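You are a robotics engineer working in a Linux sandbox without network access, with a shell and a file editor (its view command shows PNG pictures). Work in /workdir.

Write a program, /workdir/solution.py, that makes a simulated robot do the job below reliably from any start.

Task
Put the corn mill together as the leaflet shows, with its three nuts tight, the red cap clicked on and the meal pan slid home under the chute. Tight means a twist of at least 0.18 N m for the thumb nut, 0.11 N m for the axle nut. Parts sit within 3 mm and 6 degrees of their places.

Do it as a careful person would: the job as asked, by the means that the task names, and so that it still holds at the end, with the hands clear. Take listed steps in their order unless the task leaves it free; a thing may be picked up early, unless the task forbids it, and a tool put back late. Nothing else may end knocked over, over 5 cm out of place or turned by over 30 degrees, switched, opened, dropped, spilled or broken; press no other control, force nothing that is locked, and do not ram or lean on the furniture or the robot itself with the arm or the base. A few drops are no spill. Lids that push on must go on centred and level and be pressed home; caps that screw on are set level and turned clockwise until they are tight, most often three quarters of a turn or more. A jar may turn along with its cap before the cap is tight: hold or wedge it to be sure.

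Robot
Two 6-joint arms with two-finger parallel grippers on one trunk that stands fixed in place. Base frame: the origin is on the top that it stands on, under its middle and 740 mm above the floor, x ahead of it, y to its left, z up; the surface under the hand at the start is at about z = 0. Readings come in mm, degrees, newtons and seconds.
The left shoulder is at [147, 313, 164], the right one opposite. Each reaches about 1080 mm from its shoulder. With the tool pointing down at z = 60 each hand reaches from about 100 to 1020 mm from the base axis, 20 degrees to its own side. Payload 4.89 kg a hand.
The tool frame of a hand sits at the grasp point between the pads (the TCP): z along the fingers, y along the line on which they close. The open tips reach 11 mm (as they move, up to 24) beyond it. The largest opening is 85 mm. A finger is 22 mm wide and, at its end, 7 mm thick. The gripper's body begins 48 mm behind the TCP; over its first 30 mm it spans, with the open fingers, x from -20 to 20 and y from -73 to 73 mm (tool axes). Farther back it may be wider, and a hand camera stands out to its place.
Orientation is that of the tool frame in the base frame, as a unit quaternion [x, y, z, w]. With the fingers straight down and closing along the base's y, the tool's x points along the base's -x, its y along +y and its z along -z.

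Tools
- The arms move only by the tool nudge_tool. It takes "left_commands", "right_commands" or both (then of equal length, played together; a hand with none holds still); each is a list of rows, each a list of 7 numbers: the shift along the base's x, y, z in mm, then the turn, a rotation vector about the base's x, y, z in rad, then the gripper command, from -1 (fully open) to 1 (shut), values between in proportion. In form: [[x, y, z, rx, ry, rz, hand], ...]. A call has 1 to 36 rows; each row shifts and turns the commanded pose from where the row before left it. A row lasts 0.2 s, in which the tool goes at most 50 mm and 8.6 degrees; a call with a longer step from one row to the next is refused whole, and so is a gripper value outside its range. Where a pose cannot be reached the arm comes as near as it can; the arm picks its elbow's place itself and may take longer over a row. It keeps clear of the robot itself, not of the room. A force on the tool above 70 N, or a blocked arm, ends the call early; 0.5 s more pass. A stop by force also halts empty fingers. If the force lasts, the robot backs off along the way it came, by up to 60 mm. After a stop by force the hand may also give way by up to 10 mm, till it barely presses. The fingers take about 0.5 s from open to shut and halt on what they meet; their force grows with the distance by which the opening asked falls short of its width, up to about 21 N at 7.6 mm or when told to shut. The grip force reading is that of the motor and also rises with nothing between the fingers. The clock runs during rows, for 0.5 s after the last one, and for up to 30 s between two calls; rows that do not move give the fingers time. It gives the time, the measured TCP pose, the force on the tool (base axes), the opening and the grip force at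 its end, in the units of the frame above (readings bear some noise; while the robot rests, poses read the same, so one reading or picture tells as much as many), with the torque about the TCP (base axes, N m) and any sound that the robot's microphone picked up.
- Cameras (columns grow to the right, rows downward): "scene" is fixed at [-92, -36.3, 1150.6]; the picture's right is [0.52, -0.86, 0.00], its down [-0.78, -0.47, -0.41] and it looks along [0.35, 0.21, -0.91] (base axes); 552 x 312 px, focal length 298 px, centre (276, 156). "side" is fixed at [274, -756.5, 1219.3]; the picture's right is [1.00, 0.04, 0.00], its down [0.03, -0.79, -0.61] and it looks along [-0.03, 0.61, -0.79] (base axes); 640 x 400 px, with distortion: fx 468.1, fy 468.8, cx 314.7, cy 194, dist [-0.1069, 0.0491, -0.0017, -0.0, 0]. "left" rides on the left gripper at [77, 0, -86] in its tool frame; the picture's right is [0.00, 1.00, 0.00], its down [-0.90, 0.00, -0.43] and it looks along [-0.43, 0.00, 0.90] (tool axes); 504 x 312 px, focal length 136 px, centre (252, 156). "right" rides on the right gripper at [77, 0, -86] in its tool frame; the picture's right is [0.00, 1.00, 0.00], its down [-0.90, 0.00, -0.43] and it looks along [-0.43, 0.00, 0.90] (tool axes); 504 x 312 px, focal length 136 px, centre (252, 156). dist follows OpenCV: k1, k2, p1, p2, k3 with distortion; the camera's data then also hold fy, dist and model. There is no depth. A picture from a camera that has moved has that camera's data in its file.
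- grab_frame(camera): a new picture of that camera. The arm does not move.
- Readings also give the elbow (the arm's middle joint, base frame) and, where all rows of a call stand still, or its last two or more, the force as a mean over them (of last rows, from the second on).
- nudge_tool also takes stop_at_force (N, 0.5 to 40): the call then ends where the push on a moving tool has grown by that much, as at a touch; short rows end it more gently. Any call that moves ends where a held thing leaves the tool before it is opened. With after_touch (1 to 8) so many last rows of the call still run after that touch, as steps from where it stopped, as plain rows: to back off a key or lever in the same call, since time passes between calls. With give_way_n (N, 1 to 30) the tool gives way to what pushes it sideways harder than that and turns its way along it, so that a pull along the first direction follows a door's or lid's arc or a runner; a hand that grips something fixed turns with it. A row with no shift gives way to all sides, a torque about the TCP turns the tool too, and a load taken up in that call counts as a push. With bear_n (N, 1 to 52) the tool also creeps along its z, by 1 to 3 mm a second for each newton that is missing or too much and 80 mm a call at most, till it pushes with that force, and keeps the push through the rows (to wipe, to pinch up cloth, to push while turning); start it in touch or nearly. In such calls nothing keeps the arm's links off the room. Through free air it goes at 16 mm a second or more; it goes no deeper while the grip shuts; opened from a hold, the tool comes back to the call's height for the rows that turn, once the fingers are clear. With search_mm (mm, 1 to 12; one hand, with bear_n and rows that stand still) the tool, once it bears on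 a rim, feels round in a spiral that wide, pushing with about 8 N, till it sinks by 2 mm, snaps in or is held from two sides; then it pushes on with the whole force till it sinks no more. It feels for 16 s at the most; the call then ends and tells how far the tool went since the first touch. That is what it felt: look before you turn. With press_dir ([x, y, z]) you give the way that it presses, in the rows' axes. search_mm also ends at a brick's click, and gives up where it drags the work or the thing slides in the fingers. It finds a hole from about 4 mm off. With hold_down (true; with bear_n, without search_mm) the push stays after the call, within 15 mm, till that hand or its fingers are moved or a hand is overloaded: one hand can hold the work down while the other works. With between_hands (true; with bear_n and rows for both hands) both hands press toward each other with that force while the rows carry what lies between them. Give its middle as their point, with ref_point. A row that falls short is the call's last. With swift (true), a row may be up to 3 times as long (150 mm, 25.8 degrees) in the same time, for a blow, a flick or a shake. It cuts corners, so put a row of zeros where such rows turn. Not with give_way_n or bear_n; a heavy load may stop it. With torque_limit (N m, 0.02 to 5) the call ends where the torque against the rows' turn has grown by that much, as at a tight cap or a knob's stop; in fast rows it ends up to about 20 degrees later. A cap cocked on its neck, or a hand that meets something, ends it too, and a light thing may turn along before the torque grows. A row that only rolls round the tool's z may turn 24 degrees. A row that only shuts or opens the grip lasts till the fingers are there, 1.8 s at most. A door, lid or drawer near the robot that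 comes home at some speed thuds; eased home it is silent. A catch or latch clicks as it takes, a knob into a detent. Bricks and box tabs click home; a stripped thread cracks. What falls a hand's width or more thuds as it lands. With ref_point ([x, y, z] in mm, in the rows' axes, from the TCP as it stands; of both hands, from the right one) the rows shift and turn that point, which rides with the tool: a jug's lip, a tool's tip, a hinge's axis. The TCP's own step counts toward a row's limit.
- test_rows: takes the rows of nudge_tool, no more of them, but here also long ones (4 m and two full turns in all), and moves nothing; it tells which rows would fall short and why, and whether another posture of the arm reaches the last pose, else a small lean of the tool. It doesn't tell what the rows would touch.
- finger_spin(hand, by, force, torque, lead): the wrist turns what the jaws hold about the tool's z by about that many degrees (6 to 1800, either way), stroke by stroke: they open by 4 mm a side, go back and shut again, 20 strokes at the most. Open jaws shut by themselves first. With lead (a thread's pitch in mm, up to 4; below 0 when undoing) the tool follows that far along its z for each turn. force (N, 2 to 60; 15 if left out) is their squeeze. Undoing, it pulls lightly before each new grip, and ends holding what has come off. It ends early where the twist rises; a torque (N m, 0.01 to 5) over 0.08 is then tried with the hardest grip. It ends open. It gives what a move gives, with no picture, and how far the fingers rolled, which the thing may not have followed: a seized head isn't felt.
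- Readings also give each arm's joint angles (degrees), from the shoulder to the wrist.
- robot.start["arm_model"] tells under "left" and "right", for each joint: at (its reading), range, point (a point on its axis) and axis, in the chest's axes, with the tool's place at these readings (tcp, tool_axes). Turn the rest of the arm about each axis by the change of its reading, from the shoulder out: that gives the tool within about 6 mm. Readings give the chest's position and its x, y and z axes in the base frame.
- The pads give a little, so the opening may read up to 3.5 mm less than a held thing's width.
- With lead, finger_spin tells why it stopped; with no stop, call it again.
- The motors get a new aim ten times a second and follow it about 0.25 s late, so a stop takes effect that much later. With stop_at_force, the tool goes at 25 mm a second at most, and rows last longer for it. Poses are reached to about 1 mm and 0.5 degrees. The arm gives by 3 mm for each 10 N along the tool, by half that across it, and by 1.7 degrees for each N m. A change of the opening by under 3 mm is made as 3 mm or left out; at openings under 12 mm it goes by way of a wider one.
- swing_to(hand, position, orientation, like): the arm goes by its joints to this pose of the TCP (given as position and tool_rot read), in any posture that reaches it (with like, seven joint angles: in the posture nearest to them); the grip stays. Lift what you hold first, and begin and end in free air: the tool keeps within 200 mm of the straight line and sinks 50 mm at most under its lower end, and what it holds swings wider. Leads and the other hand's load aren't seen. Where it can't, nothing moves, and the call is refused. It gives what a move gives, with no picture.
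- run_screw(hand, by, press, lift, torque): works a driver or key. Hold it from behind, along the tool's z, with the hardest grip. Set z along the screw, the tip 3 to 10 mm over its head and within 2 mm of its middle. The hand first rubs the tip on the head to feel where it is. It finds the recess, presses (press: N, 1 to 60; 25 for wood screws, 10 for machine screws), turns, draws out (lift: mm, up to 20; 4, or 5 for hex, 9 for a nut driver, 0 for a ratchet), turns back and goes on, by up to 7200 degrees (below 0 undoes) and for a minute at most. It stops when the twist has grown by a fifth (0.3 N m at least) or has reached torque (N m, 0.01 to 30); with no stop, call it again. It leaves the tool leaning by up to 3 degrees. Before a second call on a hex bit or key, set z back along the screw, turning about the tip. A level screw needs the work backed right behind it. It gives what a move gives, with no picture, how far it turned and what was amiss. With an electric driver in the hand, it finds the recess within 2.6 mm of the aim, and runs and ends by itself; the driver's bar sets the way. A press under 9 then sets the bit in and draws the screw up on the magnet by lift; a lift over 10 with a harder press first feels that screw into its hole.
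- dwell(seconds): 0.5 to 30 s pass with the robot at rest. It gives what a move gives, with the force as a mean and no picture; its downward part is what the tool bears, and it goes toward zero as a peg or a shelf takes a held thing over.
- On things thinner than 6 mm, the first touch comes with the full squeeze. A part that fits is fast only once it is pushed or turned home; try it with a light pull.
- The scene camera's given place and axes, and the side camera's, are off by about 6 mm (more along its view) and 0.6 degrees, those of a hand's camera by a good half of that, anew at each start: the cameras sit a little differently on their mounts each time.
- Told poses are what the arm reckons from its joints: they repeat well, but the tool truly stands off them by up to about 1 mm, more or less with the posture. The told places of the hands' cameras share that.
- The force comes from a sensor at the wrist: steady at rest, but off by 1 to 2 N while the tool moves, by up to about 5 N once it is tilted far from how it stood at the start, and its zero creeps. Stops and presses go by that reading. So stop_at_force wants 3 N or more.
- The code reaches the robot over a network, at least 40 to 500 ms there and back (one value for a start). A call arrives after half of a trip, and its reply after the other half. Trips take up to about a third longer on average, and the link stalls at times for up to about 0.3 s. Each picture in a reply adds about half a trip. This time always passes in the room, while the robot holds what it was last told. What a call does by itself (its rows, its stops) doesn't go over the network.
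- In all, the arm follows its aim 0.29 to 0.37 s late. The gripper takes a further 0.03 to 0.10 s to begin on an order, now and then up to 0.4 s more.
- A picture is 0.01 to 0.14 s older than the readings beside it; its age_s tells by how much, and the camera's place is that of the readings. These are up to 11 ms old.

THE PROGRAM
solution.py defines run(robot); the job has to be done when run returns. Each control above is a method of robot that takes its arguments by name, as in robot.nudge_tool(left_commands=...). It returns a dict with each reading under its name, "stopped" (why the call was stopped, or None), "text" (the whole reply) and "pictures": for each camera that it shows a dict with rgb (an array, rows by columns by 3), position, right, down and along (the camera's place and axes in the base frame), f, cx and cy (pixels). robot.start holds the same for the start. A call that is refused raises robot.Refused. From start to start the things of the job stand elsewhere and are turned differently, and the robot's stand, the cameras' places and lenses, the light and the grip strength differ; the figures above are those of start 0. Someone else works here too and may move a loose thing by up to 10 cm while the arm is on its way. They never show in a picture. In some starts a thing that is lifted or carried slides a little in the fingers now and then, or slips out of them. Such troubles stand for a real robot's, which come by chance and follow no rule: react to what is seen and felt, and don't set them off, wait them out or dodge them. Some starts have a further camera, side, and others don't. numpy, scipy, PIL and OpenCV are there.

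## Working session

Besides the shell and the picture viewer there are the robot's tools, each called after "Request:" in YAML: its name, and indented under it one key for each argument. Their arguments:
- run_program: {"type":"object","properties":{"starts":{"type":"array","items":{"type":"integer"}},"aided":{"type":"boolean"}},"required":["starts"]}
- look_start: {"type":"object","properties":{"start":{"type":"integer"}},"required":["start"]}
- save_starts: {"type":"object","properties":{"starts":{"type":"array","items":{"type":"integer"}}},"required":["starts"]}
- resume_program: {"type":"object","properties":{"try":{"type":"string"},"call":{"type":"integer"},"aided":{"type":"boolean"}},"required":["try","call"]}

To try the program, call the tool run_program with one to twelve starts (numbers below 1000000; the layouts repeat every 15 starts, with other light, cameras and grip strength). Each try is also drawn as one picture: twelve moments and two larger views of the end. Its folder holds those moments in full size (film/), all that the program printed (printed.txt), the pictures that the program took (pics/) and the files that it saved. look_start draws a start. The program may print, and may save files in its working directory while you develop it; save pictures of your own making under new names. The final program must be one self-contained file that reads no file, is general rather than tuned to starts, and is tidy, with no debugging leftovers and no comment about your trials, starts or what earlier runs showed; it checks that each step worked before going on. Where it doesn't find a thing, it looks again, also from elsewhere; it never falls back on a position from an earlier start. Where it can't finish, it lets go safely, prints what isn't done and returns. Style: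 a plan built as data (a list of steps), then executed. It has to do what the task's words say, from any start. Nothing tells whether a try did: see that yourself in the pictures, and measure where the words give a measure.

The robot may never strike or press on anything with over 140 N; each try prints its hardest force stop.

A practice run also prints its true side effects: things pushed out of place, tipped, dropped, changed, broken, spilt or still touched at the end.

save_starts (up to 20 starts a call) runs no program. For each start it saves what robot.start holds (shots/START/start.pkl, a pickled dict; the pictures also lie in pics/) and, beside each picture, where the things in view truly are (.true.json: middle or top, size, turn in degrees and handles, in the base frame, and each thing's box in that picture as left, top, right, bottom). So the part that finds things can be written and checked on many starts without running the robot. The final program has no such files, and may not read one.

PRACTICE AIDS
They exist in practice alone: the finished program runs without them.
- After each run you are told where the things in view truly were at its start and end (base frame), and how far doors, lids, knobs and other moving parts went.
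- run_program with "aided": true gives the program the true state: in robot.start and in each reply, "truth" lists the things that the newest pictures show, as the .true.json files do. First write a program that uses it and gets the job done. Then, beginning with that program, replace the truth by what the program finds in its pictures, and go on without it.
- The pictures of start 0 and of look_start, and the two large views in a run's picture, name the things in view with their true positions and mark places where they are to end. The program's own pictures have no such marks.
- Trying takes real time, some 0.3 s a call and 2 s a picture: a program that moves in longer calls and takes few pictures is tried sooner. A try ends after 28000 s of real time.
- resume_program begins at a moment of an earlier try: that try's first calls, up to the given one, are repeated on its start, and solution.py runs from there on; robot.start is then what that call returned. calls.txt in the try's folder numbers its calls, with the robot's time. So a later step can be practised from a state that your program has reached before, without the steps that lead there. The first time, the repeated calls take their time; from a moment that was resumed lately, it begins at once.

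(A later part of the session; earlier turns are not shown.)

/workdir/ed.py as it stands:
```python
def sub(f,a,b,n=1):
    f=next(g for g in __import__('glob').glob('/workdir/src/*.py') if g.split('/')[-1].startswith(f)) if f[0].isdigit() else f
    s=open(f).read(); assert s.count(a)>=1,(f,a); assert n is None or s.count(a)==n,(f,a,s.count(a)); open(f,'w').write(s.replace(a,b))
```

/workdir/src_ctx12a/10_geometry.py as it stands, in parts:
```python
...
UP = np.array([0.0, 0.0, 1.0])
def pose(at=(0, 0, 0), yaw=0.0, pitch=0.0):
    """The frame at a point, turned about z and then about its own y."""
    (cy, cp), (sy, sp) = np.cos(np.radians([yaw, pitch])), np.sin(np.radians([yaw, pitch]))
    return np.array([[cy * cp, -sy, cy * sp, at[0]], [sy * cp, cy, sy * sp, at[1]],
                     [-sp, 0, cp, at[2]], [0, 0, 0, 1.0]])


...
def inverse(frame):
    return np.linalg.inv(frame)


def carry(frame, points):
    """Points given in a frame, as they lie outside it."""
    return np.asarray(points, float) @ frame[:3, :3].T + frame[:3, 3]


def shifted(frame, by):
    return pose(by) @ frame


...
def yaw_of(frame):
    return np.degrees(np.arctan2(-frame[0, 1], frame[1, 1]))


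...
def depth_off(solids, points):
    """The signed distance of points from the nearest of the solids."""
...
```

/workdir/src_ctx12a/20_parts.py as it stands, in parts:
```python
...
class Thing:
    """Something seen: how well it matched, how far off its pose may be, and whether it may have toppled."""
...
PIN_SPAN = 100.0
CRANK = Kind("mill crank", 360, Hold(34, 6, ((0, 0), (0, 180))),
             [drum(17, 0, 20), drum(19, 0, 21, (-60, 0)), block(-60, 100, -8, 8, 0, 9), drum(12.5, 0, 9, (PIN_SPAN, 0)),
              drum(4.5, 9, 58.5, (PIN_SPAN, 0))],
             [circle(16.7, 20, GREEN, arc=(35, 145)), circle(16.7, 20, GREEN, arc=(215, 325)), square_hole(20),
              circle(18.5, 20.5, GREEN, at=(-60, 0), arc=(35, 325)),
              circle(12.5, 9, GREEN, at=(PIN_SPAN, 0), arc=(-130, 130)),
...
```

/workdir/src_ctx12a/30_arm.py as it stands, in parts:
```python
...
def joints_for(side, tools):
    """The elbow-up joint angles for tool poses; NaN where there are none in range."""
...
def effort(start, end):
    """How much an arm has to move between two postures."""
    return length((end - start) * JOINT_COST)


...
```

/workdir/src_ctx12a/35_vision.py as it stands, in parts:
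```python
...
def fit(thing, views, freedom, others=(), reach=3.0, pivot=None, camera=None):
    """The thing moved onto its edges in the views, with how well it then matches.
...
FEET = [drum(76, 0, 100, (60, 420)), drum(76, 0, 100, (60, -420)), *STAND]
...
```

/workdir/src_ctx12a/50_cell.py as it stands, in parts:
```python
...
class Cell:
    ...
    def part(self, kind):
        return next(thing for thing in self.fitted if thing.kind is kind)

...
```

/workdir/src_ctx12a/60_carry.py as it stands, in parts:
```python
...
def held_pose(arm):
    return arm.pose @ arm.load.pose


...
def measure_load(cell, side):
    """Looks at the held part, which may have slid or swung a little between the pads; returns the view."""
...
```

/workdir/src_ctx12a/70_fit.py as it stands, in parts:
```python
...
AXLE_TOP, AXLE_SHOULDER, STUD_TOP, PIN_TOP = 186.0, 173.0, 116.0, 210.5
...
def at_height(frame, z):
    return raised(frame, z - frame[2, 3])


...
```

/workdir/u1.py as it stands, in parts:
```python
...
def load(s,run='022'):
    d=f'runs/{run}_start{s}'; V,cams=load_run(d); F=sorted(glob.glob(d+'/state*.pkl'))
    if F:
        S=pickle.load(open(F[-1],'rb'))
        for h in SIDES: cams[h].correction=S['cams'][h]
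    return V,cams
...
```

```bash
cd /workdir; ls -d runs/04*; tail -40 runs/04*_start176/calls.txt | cut -c1-260; cat runs/04*_start176/printed.txt; tail -30 runs/04*_start175/calls.txt | cut -c1-200
```

```text
runs/040_start161
runs/041_start148
runs/041_start161
runs/042_start150
runs/042_start152
runs/043_start166
runs/043_start167
runs/043_start168
runs/043_start169
runs/043_start170
runs/043_start171
runs/043_start172
runs/043_start173
runs/043_start174
runs/043_start175
runs/043_start176
runs/043_start177
631 1223.4 s grab_frame
632 1226.2 s nudge_tool
633 1230.0 s nudge_tool
634 1230.1 s grab_frame
635 1232.6 s nudge_tool
636 1232.7 s grab_frame
637 1235.0 s nudge_tool
638 1235.2 s grab_frame
639 1237.5 s nudge_tool
640 1237.6 s grab_frame
641 1240.5 s nudge_tool
642 1240.6 s grab_frame
643 1245.1 s nudge_tool
644 1248.4 s nudge_tool
645 1248.5 s grab_frame
646 1252.1 s nudge_tool
647 1252.2 s grab_frame
648 1255.9 s nudge_tool
649 1256.0 s grab_frame
650 1259.7 s nudge_tool
651 1259.8 s grab_frame
652 1262.3 s nudge_tool
653 1262.4 s grab_frame
654 1268.8 s nudge_tool
655 1268.9 s grab_frame
656 1278.1 s nudge_tool
657 1281.3 s nudge_tool
658 1281.4 s grab_frame
659 1284.9 s nudge_tool
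660 1285.0 s grab_frame
661 1288.8 s nudge_tool
662 1288.8 s grab_frame
663 1292.5 s nudge_tool
664 1292.6 s grab_frame
665 1295.4 s nudge_tool
666 1295.5 s grab_frame
667 1301.8 s nudge_tool
668 1302.0 s grab_frame
669 1305.4 s nudge_tool
670 1312.7 s nudge_tool
grip cap: the fingers met something over the crank's grip
Not done: grip cap (the grip cap was not found)
516 1062.9 s test_rows
517 1071.0 s nudge_tool
518 1072.3 s nudge_tool
519 1072.5 s grab_frame
520 1074.4 s nudge_tool
521 1076.1 s nudge_tool
522 1076.4 s grab_frame
523 1077.8 s nudge_tool
524 1079.9 s nudge_tool
525 1080.2 s grab_frame
526 1084.4 s nudge_tool
527 1084.6 s grab_frame
528 1086.3 s nudge_tool
529 1087.8 s nudge_tool
530 1089.3 s nudge_tool
531 1091.6 s nudge_tool
532 1093.5 s nudge_tool
533 1096.2 s nudge_tool
534 1097.7 s nudge_tool
535 1099.0 s nudge_tool
536 1102.3 s nudge_tool
537 1103.4 s nudge_tool
538 1105.9 s nudge_tool
539 1107.3 s nudge_tool
540 1108.6 s nudge_tool
541 1109.9 s nudge_tool
542 1111.0 s nudge_tool
543 1112.5 s nudge_tool
544 1117.7 s nudge_tool
545 1125.3 s nudge_tool
```

```bash
cd /workdir; sed -n 548,585p runs/043_start176/calls.txt; ls runs/043_start176/pics | awk -F_ '$1>545 && $1<590' | tr '\n' ' '; ls runs/043_start176/film; sed -n 1,249p src/30_arm.py | sed -n 100,249p
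```

```text
548 1042.9 s nudge_tool
549 1043.0 s grab_frame
550 1046.5 s nudge_tool
551 1046.6 s grab_frame
552 1050.1 s nudge_tool
553 1050.2 s grab_frame
554 1053.9 s nudge_tool
555 1054.0 s grab_frame
556 1056.7 s nudge_tool
557 1056.8 s grab_frame
558 1063.2 s nudge_tool
559 1063.3 s grab_frame
560 1072.7 s nudge_tool
561 1075.9 s nudge_tool
562 1076.1 s grab_frame
563 1079.6 s nudge_tool
564 1079.7 s grab_frame
565 1083.3 s nudge_tool
566 1083.4 s grab_frame
567 1087.2 s nudge_tool
568 1087.3 s grab_frame
569 1090.0 s nudge_tool
570 1090.1 s grab_frame
571 1096.5 s nudge_tool
572 1096.5 s grab_frame
573 1106.1 s nudge_tool
574 1109.9 s nudge_tool
575 1110.0 s grab_frame
576 1112.5 s nudge_tool
577 1112.6 s grab_frame
578 1115.0 s nudge_tool
579 1115.0 s grab_frame
580 1117.4 s nudge_tool
581 1117.4 s grab_frame
582 1120.4 s nudge_tool
583 1120.5 s grab_frame
584 1123.2 s nudge_tool
585 1127.1 s nudge_tool
546_left.json 546_left.png 555_left.json 555_left.png 558_left.json 558_left.png 561_left.json 561_left.png 563_left.json 563_left.png 577_left.json 577_left.png 579_left.json 579_left.png 581_left.json 581_left.png 583_left.json 583_left.png 585_left.json 585_left.png 588_right.json 588_right.png 00_0s.png
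01_43s.png
02_85s.png
03_156s.png
04_229s.png
05_319s.png
06_413s.png
07_578s.png
08_801s.png
09_991s.png
10_1166s.png
11_1313s.png
        count = int(length(b - a).max() / (0.8 * radius)) + 2
        centres = np.linspace(a, b, count, axis=1)
        rows.append(np.concatenate([centres, np.full_like(centres[..., :1], radius)], -1))
    return np.concatenate(rows, 1)


def balls_at(tools, balls):
    """Balls given in the tool frame, for each tool pose."""
    centres = np.einsum("nij,kj->nki", tools[:, :3, :3], balls[:, :3]) + tools[:, None, :3, 3]
    return np.concatenate([centres, np.broadcast_to(balls[:, 3:], centres[..., :1].shape)], -1)


def whole_arm(side, joints):
    """One posture of an arm with its hand, as capsules."""
    bones = skeleton(side, joints)
    hand = [((0, -40, -60), (0, 40, -60), 40), ((0, -45, -10), (0, 45, -10), 30), ((-30, 0, -100), (80, 0, -95), 28)]
    hand = [(carry(bones["tool"][0], a), carry(bones["tool"][0], b), radius) for a, b, radius in hand]
    inner, outer = limbs(bones)
    return [(a[0], b[0], radius) for a, b, radius in inner + outer] + hand


# ---------------------------------------------------------------- keeping clear

ROOM = np.array([[-420, -860], [790, 860]])
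JOINT_COST = np.array([1, 1, 1, 0.5, 0.5, 0.3])
TRAVEL_HEIGHT = 150.0
WIDE_BERTH, NARROW_BERTH, LEEWAY = 20.0, 5.0, 8.0
SIDESTEPS = ((80, 0, 0), (-80, 0, 0), (0, 80, 0), (0, -80, 0))


def effort(start, end):
    """How much an arm has to move between two postures."""
    return length((end - start) * JOINT_COST)


@dataclass
class Space:
    """What one arm has to keep clear of: the table, the things on it and, less some leeway, the robot itself."""
    side: str
    things: list
    other_joints: np.ndarray
    leeway: float = 0.0

    def clearance(self, joints, opening, load=None):
        """The room to spare for each posture, negative where it collides; load is balls in the tool frame."""
        spare = np.full(len(joints), -np.inf)
        valid = np.isfinite(joints).all(1)
        if not valid.any():
            return spare
        bones = skeleton(self.side, joints[valid])
        inner, outer = limbs(bones)
        gripper = hand_balls(opening)
        own = gripper if load is None else np.vstack([gripper, load])
        hand = balls_at(bones["tool"], own)
        front = np.concatenate([hand, balls_along(outer[2:])], 1)
        shoulder = balls_along(inner[1:])
        balls = np.concatenate([front, balls_along(outer[:2]), shoulder], 1)
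        centres, radii = balls[..., :3], balls[..., 3]
        order = np.arange(balls.shape[1])
        is_hand, is_shoulder = order < len(own), order >= balls.shape[1] - shoulder.shape[1]
        kept = radii + np.select([order < len(gripper), is_hand], [HAND_MARGIN, 0], LINK_MARGIN)
        body = [off_segment(group[..., :3], a[:, None], b[:, None]) - kept[:, :group.shape[1]] - radius
                for group, capsules in ((front, inner), (hand, outer[:2])) for a, b, radius in capsules]
        body += [off_segment(centres, a, b) - kept - radius
                 for a, b, radius in whole_arm(OTHER[self.side], self.other_joints) + [(*POLE, 25)]]
        body += [depth_off(STAND, centres) - radii - STAND_MARGIN,
                 depth_off(BASES, front[..., :3]) - kept[:, :front.shape[1]]]
        least = np.min([room.min(1) for room in body], 0) + self.leeway
        least = np.where(least < 0, least, 2 * least + 4)
        walls = np.minimum(centres[..., :2] - ROOM[0], ROOM[1] - centres[..., :2]).min(-1) - radii
        least = np.minimum(least, np.minimum(walls.min(1), (centres[..., 2] - radii)[:, PAD_BALLS:].min(1) - 4))
        kept = radii + np.select([is_hand, is_shoulder], [0, -SHOULDER_PADDING], 8)
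        for thing in self.things:
            local = carry(inverse(thing.pose), centres)
            near = length(local) < thing.kind.extent + radii + 60
            room = np.full(radii.shape, 50.0)
            room[near] = depth_off(thing.kind.solids, local[near]) - kept[near] - thing.doubt
            least = np.minimum(least, np.where(is_shoulder & (room > 0), 50, room).min(1))
        spare[valid] = least
        return spare

    def room_at(self, tools, opening, load=None):
        return self.clearance(joints_for(self.side, tools), opening, load)

    def sweep(self, start, goal):
        """Joint angles from start to goal, in steps that a row can make."""
        tools = skeleton(self.side, np.linspace(start, goal, 25))["tool"]
        shift = length(np.diff(tools[:, :3, 3], axis=0)).max() / 42
        turn = max(np.degrees(length(turn_between(a, b))) for a, b in zip(tools, tools[1:])) / 7.5
        return np.linspace(start, goal, int(24 * max(shift, turn)) + 2)

    def stops_near(self, end, far_end, berth):
        """The postures by way of which a path may leave one of its ends."""
        tool = skeleton(self.side, end)["tool"][0]
        tools = [frame for rise in (40, 100, 180) for frame in (raised(tool, rise), tool @ pose((0, 0, -rise)))]
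        stops = list(joints_for(self.side, tools + [shifted(tool, by) for by in SIDESTEPS if berth < WIDE_BERTH]))
        for (out, z), share in itertools.product(((280, 380), (400, 200), (400, 330), (560, 330)), (0, 0.5)):
            stops.append(posture(self.side, 0, out, z))
            stops[-1][[0, 5]] = (end + share * (far_end - end))[[0, 5]]
        return stops

    def route(self, start, goal, opening, load=None, berth=WIDE_BERTH):
        """Tool poses of a free path between two postures, by way of others if need be; None if there is none."""
        if length(goal - start) < 1:
            return []
        ends = self.clearance(np.array([start, goal]), opening, load)
        if ends[1] < -3:
            return None
        end_points, known = skeleton(self.side, [start, goal])["tool"][:, :3, 3], {}
        floor = min(*end_points[:, 2], TRAVEL_HEIGHT) - 5
        stops = [start, goal, *self.stops_near(start, goal, berth), *self.stops_near(goal, start, berth)]

        def leg(i, j):
            if (i, j) not in known:
                steps = self.sweep(stops[i], stops[j])
                fine = np.linspace(stops[i], stops[j], 2 * len(steps) - 1)
                tools = skeleton(self.side, fine)["tool"]
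                away = length(tools[:, None, :3, 3] - end_points)
                wanted = np.minimum(ends - 2 + berth / 130 * away, berth).min(1)
                free = tools[:, 2, 3].min() > floor and (self.clearance(fine, opening, load) > wanted).all()
                known[i, j] = steps[1:] if free else None
            return known[i, j]

        usable = 2 + np.flatnonzero(self.clearance(np.array(stops[2:]), opening, load) > NARROW_BERTH)
        chains = [(0, *via, 1) for count in range(3) for via in itertools.permutations(usable, count)]
        chains.sort(key=lambda chain: sum(effort(stops[i], stops[j]) + 5 for i, j in zip(chain, chain[1:])))
        for chain in chains:
            pairs = list(zip(chain, chain[1:]))
            if all(leg(*pair) is not None for pair in pairs[:1] + pairs[:0:-1]):
                return skeleton(self.side, np.vstack([leg(*pair) for pair in pairs]))["tool"]
        return self.route(start, goal, opening, load, NARROW_BERTH) if berth > NARROW_BERTH else None


def posture(side, heading, out, z):
    """The joint angles with the tool down, that far out along a heading (positive outward) and that high."""
    sign = SIDES[side]
    joints = joints_for(side, pose((60 + out, (420 - ARM_OFFSET) * sign, z), 0, 180))[0]
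    joints[0] = -heading
    return joints


def robot_balls(side, joints, other_joints, opening):
    """What of the robot may show in a hand camera's picture, as balls: its body and arms, then that hand's fingers."""
    balls = [[(0, 0, 20, 52), (20, 0, 75, 42), (-40, 0, 75, 42), (-90, 0, 75, 42)]]
    balls.append(balls_along([(POLE[0][None], POLE[1][None], 25)])[0])
    balls.append(balls_along([(a[None], b[None], radius) for a, b, radius in whole_arm(OTHER[side], other_joints)])[0])
    bones, fingers = skeleton(side, joints), hand_balls(opening)
    inner, outer = limbs(bones)
    balls.append(balls_along(inner + outer[:2])[0])
    return np.vstack(balls), balls_at(bones["tool"], fingers[fingers[:, 2] > -90])[0]
```

```bash
cd /workdir; sed -n 470,530p runs/043_start176/calls.txt | tr '\n' ';'; ls runs/043_start176/pics | awk -F_ '$1>480 && $1<546' | grep png | tr '\n' ' '; cat tl.py; cat w10.py
```

```text
470 905.0 s nudge_tool;471 909.8 s nudge_tool;472 911.4 s nudge_tool;473 915.2 s nudge_tool;474 916.5 s nudge_tool;475 921.8 s nudge_tool;476 923.0 s nudge_tool;477 927.1 s nudge_tool;478 929.0 s nudge_tool;479 933.4 s nudge_tool;480 934.6 s nudge_tool;481 937.8 s nudge_tool;482 939.7 s nudge_tool;483 940.9 s nudge_tool;484 942.1 s nudge_tool;485 943.7 s nudge_tool;486 946.1 s nudge_tool;487 946.2 s test_rows;488 948.7 s nudge_tool;489 948.8 s grab_frame;490 950.3 s nudge_tool;491 952.3 s nudge_tool;492 952.4 s grab_frame;493 953.7 s nudge_tool;494 955.7 s nudge_tool;495 955.8 s grab_frame;496 959.2 s nudge_tool;497 959.3 s grab_frame;498 960.8 s nudge_tool;499 965.8 s nudge_tool;500 967.1 s nudge_tool;501 968.3 s nudge_tool;502 969.9 s nudge_tool;503 971.5 s nudge_tool;504 971.7 s test_rows;505 974.3 s nudge_tool;506 974.4 s grab_frame;507 976.1 s nudge_tool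;508 977.7 s nudge_tool;509 977.8 s grab_frame;510 979.1 s nudge_tool;511 981.3 s nudge_tool;512 981.4 s grab_frame;513 984.1 s nudge_tool;514 984.3 s grab_frame;515 985.8 s nudge_tool;516 987.2 s nudge_tool;517 988.6 s nudge_tool;518 991.0 s nudge_tool;519 992.8 s nudge_tool;520 994.8 s nudge_tool;521 996.2 s nudge_tool;522 997.4 s nudge_tool;523 1001.5 s nudge_tool;524 1002.5 s nudge_tool;525 1005.0 s nudge_tool;526 1007.3 s nudge_tool;527 1007.4 s grab_frame;528 1009.9 s nudge_tool;529 1010.0 s grab_frame;530 1012.3 s nudge_tool;485_left.png 488_left.png 492_left.png 494_left.png 538_left.png 541_left.png 544_left.png """views of a tidy run"""
exec(open('/workdir/w1.py').read()); import json,time
MOUNT=pose(CAMERA_AT); MOUNT[:3,:3]=Rotation.from_matrix(np.array([[0,1,0],[-.9,0,-.43],[-.43,0,.9]]).T).as_matrix()
def tidy_views(d,a,b,cams,width=85):
    V=[]
    for f in sorted(glob.glob(f'/workdir/runs/{d}/pics/*.png')):
        k,h=f.split('/')[-1][:-4].split('_'); k=int(k)
        if h in SIDES and a<=k<=b:
            p=json.load(open(f[:-3]+'json')); p['rgb']=cv2.imread(f)[...,::-1]
            C=pose(p['position']); C[:3,:3]=Rotation.from_matrix(np.array([p['right'],p['down'],p['along']]).T).as_matrix()
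            J=joints_for(h,C@inverse(MOUNT))[0]
            if not np.isfinite(J).all(): continue
            v=View(p,cams[h],*robot_balls(h,J,parked(OTHER[h]),width)); v.side=h; v.k=k; v.r={'picture':p}; V.append(v)
    return V
def tidy_cams(d,mill_at):
    cams={h:Camera() for h in SIDES}; V=tidy_views(d,1,70,cams); mill=Thing(MILL,pose((*mill_at,0)))
    for h in SIDES:
        W=[v for v in V if v.side==h]; W=[v for v in W if v.eye[2]<400][:8]
        for views,reach in ((W[:6],5),(W,2)): m=fit(mill,views,standing(MILL,rise=.7),reach=reach,camera=cams[h])
        print(h,m.pose[:3,3],m.match)
    return cams,replace(m,doubt=0),V
def find_leaflet(V,mill):
    L=Map(V,4.0,[mill]).candidates(LEAFLET,1)[0]; return replace(fit(L,best_views(L,V,5),standing(LEAFLET),reach=4),doubt=3)
def show(T): return [(t.kind.name,t.pose[:2,3].round().tolist(),round(yaw_of(t.pose)),round(float(t.match),2)) for t in T]
import cv2,glob,json,sys,numpy as np
d,a,b=sys.argv[1],int(sys.argv[2]),int(sys.argv[3]); n=int(sys.argv[4]) if len(sys.argv)>4 else 3; ims=[]
for f in sorted(glob.glob(f'runs/{d}/pics/*.png')):
    k=int(f.split('/')[-1].split('_')[0])
    if a<=k<=b and ('left' in f or 'right' in f):
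        im=cv2.imread(f); j=json.load(open(f[:-3]+'json')); cv2.putText(im,f"{k} {np.round(j['position'])}",(2,14),0,.5,(255,0,255),2); ims.append(im)
while len(ims)%n: ims.append(0*ims[0])
cv2.imwrite('v/w10.png',np.vstack([np.hstack(ims[i:i+n]) for i in range(0,len(ims),n)])); print(len(ims))
```

```bash
cd /workdir; for f in $(ls runs/*/log.txt | tail -60); do awk '/PICK grip cap/{p=1} p' $f | grep -E "sink to 20|stay|tips|centred|pin " | cut -c1-170 | sed "s|^|$(echo $f | cut -c6-17) |"; done | tail -90; cat w50.py
```

```text
030_start108 [999]   stay {'bear_n': 20} moved [ 2.3  0.5 -8.4] z 222.9 F [ 4.2 -1.3 17.7]  true-est [-0.7 -1.1 -0. ] yaw 0.0 tilt 0/0.7 heard: snap
030_start108 [1014]   centred true-est [-0.  -0.5  1.3] yaw 0.9 tilt 0/0.0
030_start108 [1022]   tips at foot 199.1 [ 0.2 -0.1  1.2] True
030_start108 [1033]   centred true-est [-0.  -0.5  1.3] yaw 0.9 tilt 0/0.0
030_start108 [1041]   tips at foot 199.0 [-0.3 -0.3  1.4] True
030_start108 [1052]   centred true-est [-0.  -0.5  1.3] yaw 0.9 tilt 0/0.0
030_start108 [1060]   tips at foot 198.8 [-0.4 -0.1  1.4] True
030_start108 [1061]   tips at foot 207.2 [-0.4 -0.3 -1.4] True
030_start110 [1024]   pin [ 0.    0.12 -0.  ] match 0.04 true-est [ 0.6  0.6 -0.1] yaw -0.0 tilt 0/0.0
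030_start110 [1030]   sink to 203.5 free foot [ 99.8  -0.1 203.5] F [-0.1 -0.4  0.8] true-est [1.3 0.7 0.5] yaw 0.0 tilt 0/0.4 
030_start110 [1032]   stay {'bear_n': 20} moved [ 1.8 -0.3 -7.4] z 223.9 F [ 2.1 -0.2 15.3]  true-est [ 1.2  1.2 -0.1] yaw 0.0 tilt 0/0.4 heard: snap
030_start110 [1048]   centred true-est [ 0.6  0.6 -0.1] yaw 0.0 tilt 0/0.0
030_start110 [1056]   tips at foot 198.6 [-0.8  0.5  1.8] True
030_start110 [1068]   centred true-est [ 0.6  0.6 -0.1] yaw 0.0 tilt 0/0.0
030_start110 [1074]   tips at foot 198.6 [0.4 0.  2.1] True
030_start110 [1088]   centred true-est [-0.4  0.6 -0.1] yaw 0.0 tilt 0/0.0
030_start110 [1097]   tips at foot 198.5 [ 0.2 -0.3  2.4] True
030_start110 [1098]   tips at foot 208.3 [-0.3  0.3 -0.1] True
030_start111 [1051]   pin [-0.33  0.2   0.  ] match 0.33 true-est [ 1.4 -0.2 -0.3] yaw -0.2 tilt 0/0.0
030_start111 [1055]   sink to 203.5 free foot [ 99.4   0.6 203.7] F [-0.1  1.1  0.3] true-est [ 0.1 -1.   0.3] yaw 0.0 tilt 0/0.2 
030_start111 [1057]   stay {'bear_n': 20} moved [ 2.6 -0.8 -7.6] z 223.4 F [ 6.8  0.9 16.4]  true-est [ 0.1 -0.1  0.9] yaw 0.0 tilt 1/0.9 heard: snap
030_start111 [1074]   centred true-est [ 0.  -0.4 -0.3] yaw 0.0 tilt 0/0.0
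030_start111 [1079]   tips at foot 199.0 [-0.3  0.5  1.7] True
030_start111 [1091]   centred true-est [ 0.  -0.4 -0.3] yaw 0.0 tilt 0/0.0
030_start111 [1100]   tips at foot 198.4 [-0.9 -0.5  1.9] True
030_start111 [1111]   centred true-est [ 0.  -0.4 -0.3] yaw 0.0 tilt 0/0.0
030_start111 [1118]   tips at foot 198.8 [ 0.  -0.1  1.9] True
030_start111 [1119]   tips at foot 208.3 [-0.1  0.  -1.1] True
030_start113 [1128]   pin [-0.69  1.81  0.  ] match 0.30 true-est [ 0.6 -1.3 -0.2] yaw 0.3 tilt 0/0.0
030_start113 [1134]   sink to 203.5 stop foot [100.4   1.8 205.6] F [1.1 0.  2.1] true-est [ 0.  -0.1  0.4] yaw 0.0 tilt 0/0.2 
030_start113 [1136]   stay {'bear_n': 20} moved [ 1.1 -0.6 -8.5] z 224.4 F [ 6.2  0.2 15.4]  true-est [ 0.7  0.5 -0.1] yaw 0.0 tilt 0/0.7 heard: snap
030_start113 [1152]   centred true-est [-0.1 -0.3 -0.2] yaw -0.1 tilt 0/0.0
030_start113 [1161]   tips at foot 199.0 [0.7 0.  2.1] True
030_start114 [1065]   pin [-0.22 -0.33  0.  ] match 0.29 true-est [ 0.2 -0.1 -0.3] yaw 0.9 tilt 0/0.0
030_start114 [1071]   sink to 203.5 free foot [100.1  -0.5 204.1] F [-0.4  0.6  0.5] true-est [ 0.5  1.3 -0.1] yaw 0.0 tilt 0/0.2 
030_start114 [1073]   stay {'bear_n': 20} moved [ 1.6 -0.8 -8.4] z 223.0 F [ 2.3  1.1 15.9]  true-est [0.7 1.1 0.3] yaw 0.0 tilt 0/0.2 heard: snap
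030_start114 [1087]   centred true-est [ 0.  -0.2 -0.3] yaw -0.0 tilt 0/0.0
030_start114 [1095]   tips at foot 198.8 [-0.3  0.7  2.4] True
030_start114 [1105]   centred true-est [ 0.  -0.2 -0.3] yaw -0.0 tilt 0/0.0
030_start114 [1112]   tips at foot 199.1 [-0.1  0.6  2. ] True
030_start114 [1123]   centred true-est [ 0.  -0.2 -0.3] yaw -0.0 tilt 0/0.0
030_start114 [1131]   tips at foot 199.1 [-0.3  0.7  1.8] True
030_start114 [1132]   tips at foot 209.1 [-0.1  0.6  0.2] True
030_start116 [1139]   pin [-0.27 -0.97  0.  ] match 0.42 true-est [ 0.3 -0.4  0.2] yaw 0.6 tilt 0/0.0
030_start116 [1147]   sink to 203.5 free foot [ 99.6  -0.8 203.8] F [ 0.3 -0.8  1.3] true-est [-0.1 -0.6 -1.8] yaw 0.0 tilt 0/0.0 
030_start116 [1149]   stay {'bear_n': 20} moved [ 2.2 -0.1 -5.6] z 225.0 F [ 3.5  0.3 16.3]  true-est [ 0.5 -0.4 -1.2] yaw 0.0 tilt 0/0.6 heard: snap
030_start117 [1076]   pin [-0.27  1.14  0.  ] match 0.25 true-est [0.4 0.1 0.6] yaw 0.2 tilt 0/0.0
030_start117 [1083]   sink to 203.5 free foot [ 99.3   0.9 203.9] F [-0.4  0.3  0.7] true-est [-0.7 -0.5  0.1] yaw 0.0 tilt 0/0.3 
030_start117 [1085]   stay {'bear_n': 20} moved [ 2.1 -0.7 -7.3] z 223.8 F [ 4.9  0.3 17.9]  true-est [-0.1  0.3  0.4] yaw 0.0 tilt 1/0.4 heard: snap
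030_start117 [1099]   centred true-est [-0.9 -0.7  0.6] yaw -0.1 tilt 0/0.0
030_start117 [1107]   tips at foot 198.4 [ 0.3 -0.7  1.2] True
030_start117 [1118]   centred true-est [-0.9 -0.7  0.6] yaw -0.1 tilt 0/0.0
030_start117 [1126]   tips at foot 198.7 [ 0.5 -0.5  1.8] True
030_start117 [1137]   centred true-est [-0.9 -0.7  0.6] yaw -0.1 tilt 0/0.0
030_start117 [1145]   tips at foot 198.6 [-0.2  0.2  1.5] True
030_start117 [1146]   tips at foot 207.7 [-0.1  0.6 -0.2] True
030_start118 [952]   pin [-0.42 -1.78  0.  ] match 0.25 true-est [-0.6  0.9  0.2] yaw 0.1 tilt 0/0.0
030_start118 [959]   sink to 203.5 free foot [100.2  -2.  203.5] F [ 0.   0.4 -2. ] true-est [-0.6 -0.3  0.5] yaw 0.0 tilt 0/0.1 
030_start118 [960]   stay {'bear_n': 20} moved [ 2.2  0.1 -7.5] z 222.8 F [ 4.7  1.1 16.8]  true-est [-1.1 -1.2  0. ] yaw 0.0 tilt 0/0.5 heard: snap
030_start118 [974]   centred true-est [-1.   0.7  0.2] yaw 0.0 tilt 0/0.0
030_start118 [982]   tips at foot 199.5 [ 0.6  0.7 -0.5] True
030_start118 [994]   centred true-est [-1.   1.   0.2] yaw -1.0 tilt 0/0.0
030_start118 [1002]   tips at foot 198.7 [0.7 0.5 0.2] True
030_start118 [1013]   centred true-est [-1.   1.   0.2] yaw -1.0 tilt 0/0.0
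030_start118 [1021]   tips at foot 198.8 [ 0.1  0.2 -0.1] True
030_start118 [1023]   tips at foot 208.0 [ 0.1  0.1 -1.7] True
030_start119 [1030]   pin [-0.15 -0.93 -0.  ] match 0.21 true-est [ 1.  -0.2  0.1] yaw 0.3 tilt 0/0.0
030_start119 [1036]   sink to 203.5 stop foot [100.4  -1.  206. ] F [ 0.8 -0.3  1.4] true-est [-0.  -0.6  0. ] yaw 0.0 tilt 0/0.2 
030_start119 [1038]   stay {'bear_n': 20} moved [ 1.4 -0.3 -8.9] z 224.5 F [ 5.7  0.7 15.9]  true-est [ 0.3 -0.3 -0.1] yaw 0.0 tilt 1/0.7 heard: snap
030_start119 [1055]   centred true-est [-0.1 -0.6  0.1] yaw -0.0 tilt 0/0.0
030_start119 [1064]   tips at foot 198.6 [-0.3  0.1  1.5] True
030_start119 [1077]   centred true-est [-0.1 -0.6  0.1] yaw -0.0 tilt 0/0.0
030_start119 [1087]   tips at foot 198.4 [-0.5 -0.2  2.1] True
030_start119 [1101]   centred true-est [-0.1 -0.6  0.1] yaw -0.0 tilt 0/0.0
030_start119 [1111]   tips at foot 198.7 [ 0.1 -0.2  1.2] True
030_start119 [1112]   tips at foot 208.3 [-0.2 -0.3 -0.4] True
030_start129 [1126]   pin [ 0.09 -1.31  0.  ] match 0.27 true-est [-0.1  0.9  0.2] yaw 1.4 tilt 0/0.0
030_start129 [1134]   sink to 203.5 free foot [100.7  -0.8 202.9] F [-0.2 -0.7  0.8] true-est [0.9 0.5 0.1] yaw 0.0 tilt 0/0.1 
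030_start129 [1136]   stay {'bear_n': 20} moved [ 1.3 -0.7 -6.5] z 223.3 F [ 2.   0.5 17.4]  true-est [ 0.4  0.3 -0.4] yaw 0.0 tilt 0/0.3 heard: snap
030_start129 [1152]   centred true-est [-1.  -0.4  0.2] yaw -0.0 tilt 0/0.0
030_start129 [1161]   tips at foot 198.3 [ 0.4 -0.6  2.6] True
030_start129 [1173]   centred true-est [-1.  -0.4  0.2] yaw -0.0 tilt 0/0.0
030_start129 [1182]   tips at foot 198.4 [ 0.5 -1.1  2.4] True
030_start129 [1195]   centred true-est [-1.  -0.4  0.2] yaw -0.0 tilt 0/0.0
030_start129 [1204]   tips at foot 198.3 [ 0.4 -0.9  2.8] True
030_start129 [1205]   tips at foot 208.1 [ 0.2 -0.9  0.7] True
036_start147 [1300]   pin [0.12 0.44 0.  ] match 0.40 true-est [ 0.4 -0.9  0.7] yaw 0.4 tilt 0/0.0
036_start147 [1308]   sink to 203.5 free foot [100.4   0.3 203.6] F [-0.5 -0.1  0.5] true-est [-0.3 -0.4  0.4] yaw 0.0 tilt 1/0.0 
036_start147 [1310]   stay {'bear_n': 20} moved [ 2.1  0.1 -7.6] z 223.3 F [ 5.3  0.7 16.7]  true-est [ 0.3 -0.4  1. ] yaw 0.0 tilt 1/0.7 heard: snap
036_start147 [1329]   centred true-est [ 0.6 -1.3  0.7] yaw 0.9 tilt 0/0.0
exec(open('tl.py').read())
d=sys.argv[1]; at=eval(sys.argv[2]); cams,mill,V=tidy_cams(d,at)
S=tidy_views(d,int(sys.argv[3]),int(sys.argv[4]),cams,30)
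fixed=[mill]+[Thing(s.kind,s.seat_pose(mill.pose),doubt=0) for s in PLAN[:12]]
ims=[]
for v in S:
    R=[fit(Thing(CRANK,mill.pose@pose((0,0,152),y)),[v],(.4,.4,.5,0,0,6),fixed,reach=3) for y in range(-36,37,6)]
    b=max(R,key=lambda t:t.match); print(v.k,v.eye.round(),'yaw %.1f match %.2f'%(yaw_of(b.pose),b.match),np.array([t.match for t in R]))
    ims.append(draw(v,[b],1)); cv2.putText(ims[-1],str(v.k),(2,14),0,.5,(255,0,255),2)
sheet(ims,'w50',3)
```

```bash
cd /workdir; cat > e13.py <<'EOF'
from ed import sub
sub('60','''    room = depth_off(FEET, ground).min(1) - 60
    for other in cell.others(thing):
        room = np.minimum(room, depth_off(other.kind.solids, carry(inverse(other.pose), ground)).min(1))
''','''    column = np.concatenate([ground + rise * UP for rise in (0, 85, 170)], 1)
    room = depth_off(FEET, ground).min(1) - 60
    for other in cell.others(thing):
        room = np.minimum(room, depth_off(other.kind.solids, carry(inverse(other.pose), column)).min(1))
''')
sub('60','with the most room round the part first."""','with the most room round and over the part first."""')
sub('70','''    cost = effort(arm.joints, joints_for(side, shifted(tools, start)))
    for best in np.argsort(np.nan_to_num(cost / 50 - np.minimum(room, 10), nan=np.inf))[:8]:
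''','''    fingers_hide_crank = (step.entry == PIN_TOP) & (tools[:, :3, 0] @ mill[:3, 0] > 0.5)
    cost = effort(arm.joints, joints_for(side, shifted(tools, start))) / 50 + 6 * fingers_hide_crank
    for best in np.argsort(np.nan_to_num(cost - np.minimum(room, 10), nan=np.inf))[:8]:
''')
sub('70','''def pin_offset(cell, side, view):
    """How far the crank's pin stands from where it would with the crank pointing straight ahead."""
    arm, crank = cell.arms[side], cell.part(CRANK)
    straight = at_height(cell.mill_for[side], crank.pose[2, 3])
    others = cell.others(crank) + ([Thing(arm.load.kind, held_pose(arm))] if arm.load else [])
    crank.pose, seen = straight @ pose(yaw=yaw_of(crank.pose) - yaw_of(straight)), crank
    for reach in (8, 3):
        seen = fit(seen, [view], (0.4, 0.4, 0.5, 0, 0, 6), others, reach=reach)
    if seen.match > 0.15:
        crank.pose = seen.pose
    return (carry(crank.pose, (PIN_SPAN, 0, 0)) - carry(straight, (PIN_SPAN, 0, 0))) * [1, 1, 0]
''','''def find_crank(cell, side, view):
    """Follows the crank, which turns freely, in a view; a fit far from its last place has to be clearly better."""
    arm, crank = cell.arms[side], cell.part(CRANK)
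    straight = at_height(cell.mill_for[side], crank.pose[2, 3])
    others = cell.others(crank) + ([Thing(arm.load.kind, held_pose(arm))] if arm.load else [])
    crank.pose, fits = straight @ pose(yaw=yaw_of(crank.pose) - yaw_of(straight)), []
    for turn in range(-40, 41, 8):
        seen = replace(crank, pose=crank.pose @ pose(yaw=turn))
        for reach in (8, 3):
            seen = fit(seen, [view], (0.4, 0.4, 0.5, 0, 0, 6), others, reach=reach)
        fits.append((seen.match - 0.05 * bool(turn), seen.pose))
    match, found = max(fits, key=lambda pair: pair[0])
    if match > 0.15:
        crank.pose = found


def pin_offset(cell, side):
    """How far the crank's pin stands from where it would with the crank pointing straight ahead."""
    return (carry(cell.part(CRANK).pose, (PIN_SPAN, 0, 0)) - carry(cell.mill_for[side], (PIN_SPAN, 0, 0))) * [1, 1, 0]
''')
sub('70','''    view = measure_load(cell, side)
    return shifted(seat, pin_offset(cell, side, view)) if step.entry == PIN_TOP else seat
''','''    view = measure_load(cell, side)
    if step.entry != PIN_TOP:
        return seat
    find_crank(cell, side, view)
    return shifted(seat, pin_offset(cell, side))
''')
EOF
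python e13.py; sed -n 1,60p src/35_vision.py; grep -n "def fit" -A62 src/35_vision.py; cat dev/rec.py; cat w1.py | head -40
```

```text
# ---------------------------------------------------------------- pictures

def free_run(eye, rays, balls):
    """How far each ray runs before it meets one of the balls."""
    centres = balls[:, :3] - eye
    along = rays @ centres.T
    inside = along ** 2 - (centres ** 2).sum(1) + balls[:, 3] ** 2
    return np.where((inside > 0) & (along > 0), along - np.sqrt(abs(inside)), np.inf).min(-1)


def tinted(colours, tint):
    """How much of a tint the colours have."""
    low, high = TINT_RANGES[tint]
    return np.clip(colours @ TINTS[tint], low, high) - low


class View:
    """A hand camera's picture with its colours balanced on the wood, and how far it sees past the robot itself."""

    def __init__(self, picture, camera, body, fingers):
        self.camera, self.told = camera, pose(picture["position"])
        axes, focus = np.array([picture[axis] for axis in ("right", "down", "along")]), picture["f"]
        self.told[:3, :3] = Rotation.from_matrix(axes.T).as_matrix()
        self.lens = np.array([[focus, 0, picture["cx"] - 0.5], [0, focus, picture["cy"] - 0.5], [0, 0, 1]])
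        rgb = np.asarray(picture["rgb"], np.float32)
        red, green, blue = np.moveaxis(rgb, -1, 0)
        wood = (red > 1.03 * green) & (red < 1.4 * green) & (green > 1.12 * blue) & (green < 2 * blue) & (green > 60)
        level = np.median(rgb[wood], 0) if wood.sum() > 500 else np.array([185, 155, 110])
        self.image = cv2.GaussianBlur((rgb / level).astype(np.float32), (0, 0), 0.5)
        height, width = red.shape
        columns, rows = np.meshgrid(np.arange(1.5, width, 4), np.arange(1.5, height, 4))
        rays = unit(np.stack([columns, rows, 1 + 0 * rows], -1) @ inverse(self.lens).T @ self.frame[:3, :3].T)
        free = np.where(np.isfinite(free_run(self.eye, rays, fingers)), 0, free_run(self.eye, rays, body))
        self.steepness = cv2.resize(np.maximum(-rays[..., 2], 0).astype(np.float32), (width, height))
        self.free = cv2.resize(free, (width, height), interpolation=cv2.INTER_NEAREST)
        self.free[[0, 1, -2, -1]] = self.free[:, [0, 1, -2, -1]] = 0

    @property
    def frame(self):
        return self.told @ self.camera.correction

    @property
    def eye(self):
        return self.frame[:3, 3]

    @property
    def bare(self):
        """Where the picture has the colour of the table."""
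        red, green, blue = np.moveaxis(self.image, -1, 0)
        return (abs(red - green) < 0.13 * green) & (abs(blue - green) < 0.2 * green) & (green > 0.6)

    def project(self, points):
        rays = carry(inverse(self.frame), points) @ self.lens.T
        return rays[..., :2] / np.maximum(rays[..., 2:], 1.0)

    def shows(self, points):
        pixels = np.clip(self.project(points) + 0.5, 0, np.array(self.free.shape[::-1]) - 1).astype(int)
        return self.free[pixels[..., 1], pixels[..., 0]] > length(points - self.eye)
134:def fit(thing, views, freedom, others=(), reach=3.0, pivot=None, camera=None):
135-    """The thing moved onto its edges in the views, with how well it then matches.
136-
137-    freedom gives the likely shifts and turns along the axes of the pivot frame (its own by default).
138-    With a camera, that camera's correction is fitted along with it.
139-    """
140-    pivot = thing.pose if pivot is None else pivot
141-    spread = np.array([*freedom, *(CAMERA_FREEDOM if camera else ())], float) + 1e-3
142-    change, placed = np.zeros(len(spread)), thing
143-    if camera:
144-        change[6:] = [*camera.correction[:3, 3], *np.degrees(turn_between(pose(), camera.correction))]
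145-    for turn, width in enumerate((reach, reach, (reach + 1.25) / 2, 1.5, 1.25, 1.25)):
146-        if turn in (0, 3):
147-            sights = [sight for sight in (EdgeSight(view, placed, others) for view in views) if len(sight.edges)]
148-            if not sights:
149-                return replace(thing, match=0.0)
150-        normal, pull, agreement = np.diag(spread ** -2), -change / spread ** 2, []
151-        for sight in sights:
152-            points, offset, contrast, gains = sight.measure(placed.pose, round(width * 4) / 4)
153-            rows = sensitivity(pivot, points, gains)
154-            if camera:
155-                rows = np.hstack([rows, -sensitivity(sight.view.frame, points, gains)])
156-            weight = contrast / (1 + (offset / (0.35 * width)) ** 2) ** 2 * EDGE_TRUST / max(len(points), 30)
157-            normal, pull = normal + rows.T @ (rows * weight[:, None]), pull + rows.T @ (weight * offset)
158-            agreement.append(contrast * np.exp(-(offset / 0.7) ** 2))
159-        change += np.linalg.solve(normal, pull)
160-        placed = replace(thing, pose=pivot @ small_pose(change) @ inverse(pivot) @ thing.pose)
161-        if camera:
162-            camera.correction = small_pose(change[6:])
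163-    agreement = np.concatenate(agreement)
164-    one_view = np.where(thing.kind.edges[:, 6] == ALL_ROUND, 1, 0.5).sum()
165-    return replace(placed, match=agreement.sum() / max(len(agreement), one_view))
166-
167-
168-def standing(kind, shift=8.0, turn=8.0, rise=0.0):
169-    """The freedom of a thing that stands level."""
170-    return shift, shift, rise, 0, 0, turn if kind.period else 0
171-
172-
173-# ---------------------------------------------------------------- finding things on the table
174-
175-IN_REACH = np.array([[-200.0, -900], [800, 900]])
176-FOUND = 0.3
177-FEET = [drum(76, 0, 100, (60, 420)), drum(76, 0, 100, (60, -420)), *STAND]
178-
179-
180-def around(frames, reach, table=IN_REACH):
181-    """The oblong piece of the table round some frames."""
182-    places = np.array([frame[:2, 3] for frame in frames])
183-    return np.clip([places.min(0) - reach, places.max(0) + reach], *table)
184-
185-
186-def longest_run(flags):
187-    """Where the longest run of true flags begins and ends."""
188-    return max(np.flatnonzero(np.diff(np.r_[0, flags, 0])).reshape(-1, 2), key=np.ptp)
189-
190-
191-class Map:
192-    """The views laid over one another on level planes, on a grid of the table."""
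193-
194-    def __init__(self, views, cell, blockers=(), area=IN_REACH):
195-        self.views, self.cell, self.layers, self.corner = views, cell, {}, area[0]
196-        self.size = tuple(np.ceil((area[1] - area[0]) / cell).astype(int))
import pickle, time
np.set_printoptions(suppress=True,precision=2,linewidth=170)
def wrap(angle, period=360.0): return (angle + period / 2) % period - period / 2
Arm.force=property(lambda s:np.array(s.readings[f"{s.side}_contact_force"], float))
KINDS={k.name:k for k in PARTS+[LEAFLET]}
def true_pose(t):
    P=pose((*t['centre'][:2],t['foot_top_z'][0]),t['yaw'])
    return {'meal pan':P@pose(yaw=90),'mill crank':P@pose((-16.5,0,0)),'leaflet':P@pose(yaw=90)@pose((-96.5,0,0))}.get(t['name'],P)
class Rec:
    """records pictures with readings"""
    def __init__(s,robot):
        s.r=robot; s.start=robot.start; s.Refused=robot.Refused; s.n=0; s.calls=0; s.sound=''; s.rd={k:v for k,v in robot.start.items() if k!='pictures'}; s.tag=''; s.truth=robot.start.get('truth',[])
        for h in SIDES:
            if h in robot.start.get('pictures',{}): s.dump(h,robot.start['pictures'][h],'start')
    def dump(s,h,p,tag):
        pickle.dump(dict(side=h,picture=p,rd={k:v for k,v in s.rd.items() if k not in('text','truth','arm_model')},truth=s.truth,tag=tag),open(f'v{s.n:03d}.pkl','wb')); s.n+=1
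    def grab_frame(s,camera):
        r=s.r.grab_frame(camera=camera); s.calls+=1; s.truth=r.get('truth',[]); s.dump(camera,r['pictures'][camera],s.tag); return r
    def __getattr__(s,name):
        def f(**k):
            r=getattr(s.r,name)(**k); s.calls+=1; s.sound=' '.join(l for l in r['text'].split('\n') if 'sound' in l or 'heard' in l or 'click' in l or 'thud' in l or 'crack' in l); s.sound and say('    SOUND',s.sound,[k for k in r if 'sound' in k or 'heard' in k]); s.rd.update({k:v for k,v in r.items() if k!='pictures'}); s.truth=r.get('truth',s.truth); return r
        return f
import glob,pickle,sys
exec(''.join(open(f).read() for f in sorted(glob.glob('/workdir/src/*.py'))))
np.set_printoptions(suppress=True,precision=2,linewidth=160)
def wrap(angle, period=360.0): return (angle + period / 2) % period - period / 2
Arm.force=property(lambda s:np.array(s.readings[f"{s.side}_contact_force"], float))
def loadv(d,cams=None,a=0,b=None):
    cams=cams or {h:Camera() for h in SIDES}; V=[]
    for f in sorted(glob.glob(d+'/v*.pkl'))[a:b]:
        r=pickle.load(open(f,'rb')); h=r['side']; rd=r['rd']; J=lambda h:np.array(rd[h+'_joint angles'],float)[[0,1,3,4,5,6]]
        v=View(r['picture'],cams[h],*robot_balls(h,J(h),J(OTHER[h]),rd[h+'_gripper_width'])); v.r=r; v.side=h; v.tag=r['tag']; V.append(v)
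    return V
def draw(v,things,scale=2):
    im=cv2.resize(np.asarray(v.r['picture']['rgb'])[...,::-1].copy(),None,fx=scale,fy=scale,interpolation=cv2.INTER_CUBIC)
    for t in things:
        for p in v.project(carry(t.pose,t.kind.edges[:,:3])): cv2.circle(im,tuple(((p+.5)*scale).astype(int).tolist()),0,(255,0,255),-1)
    return im
def sheet(ims,name,n=2):
    while len(ims)%n: ims.append(0*ims[0])
    cv2.imwrite('/workdir/v/'+name+'.png',np.vstack([np.hstack(ims[i:i+n]) for i in range(0,len(ims),n)]))
```

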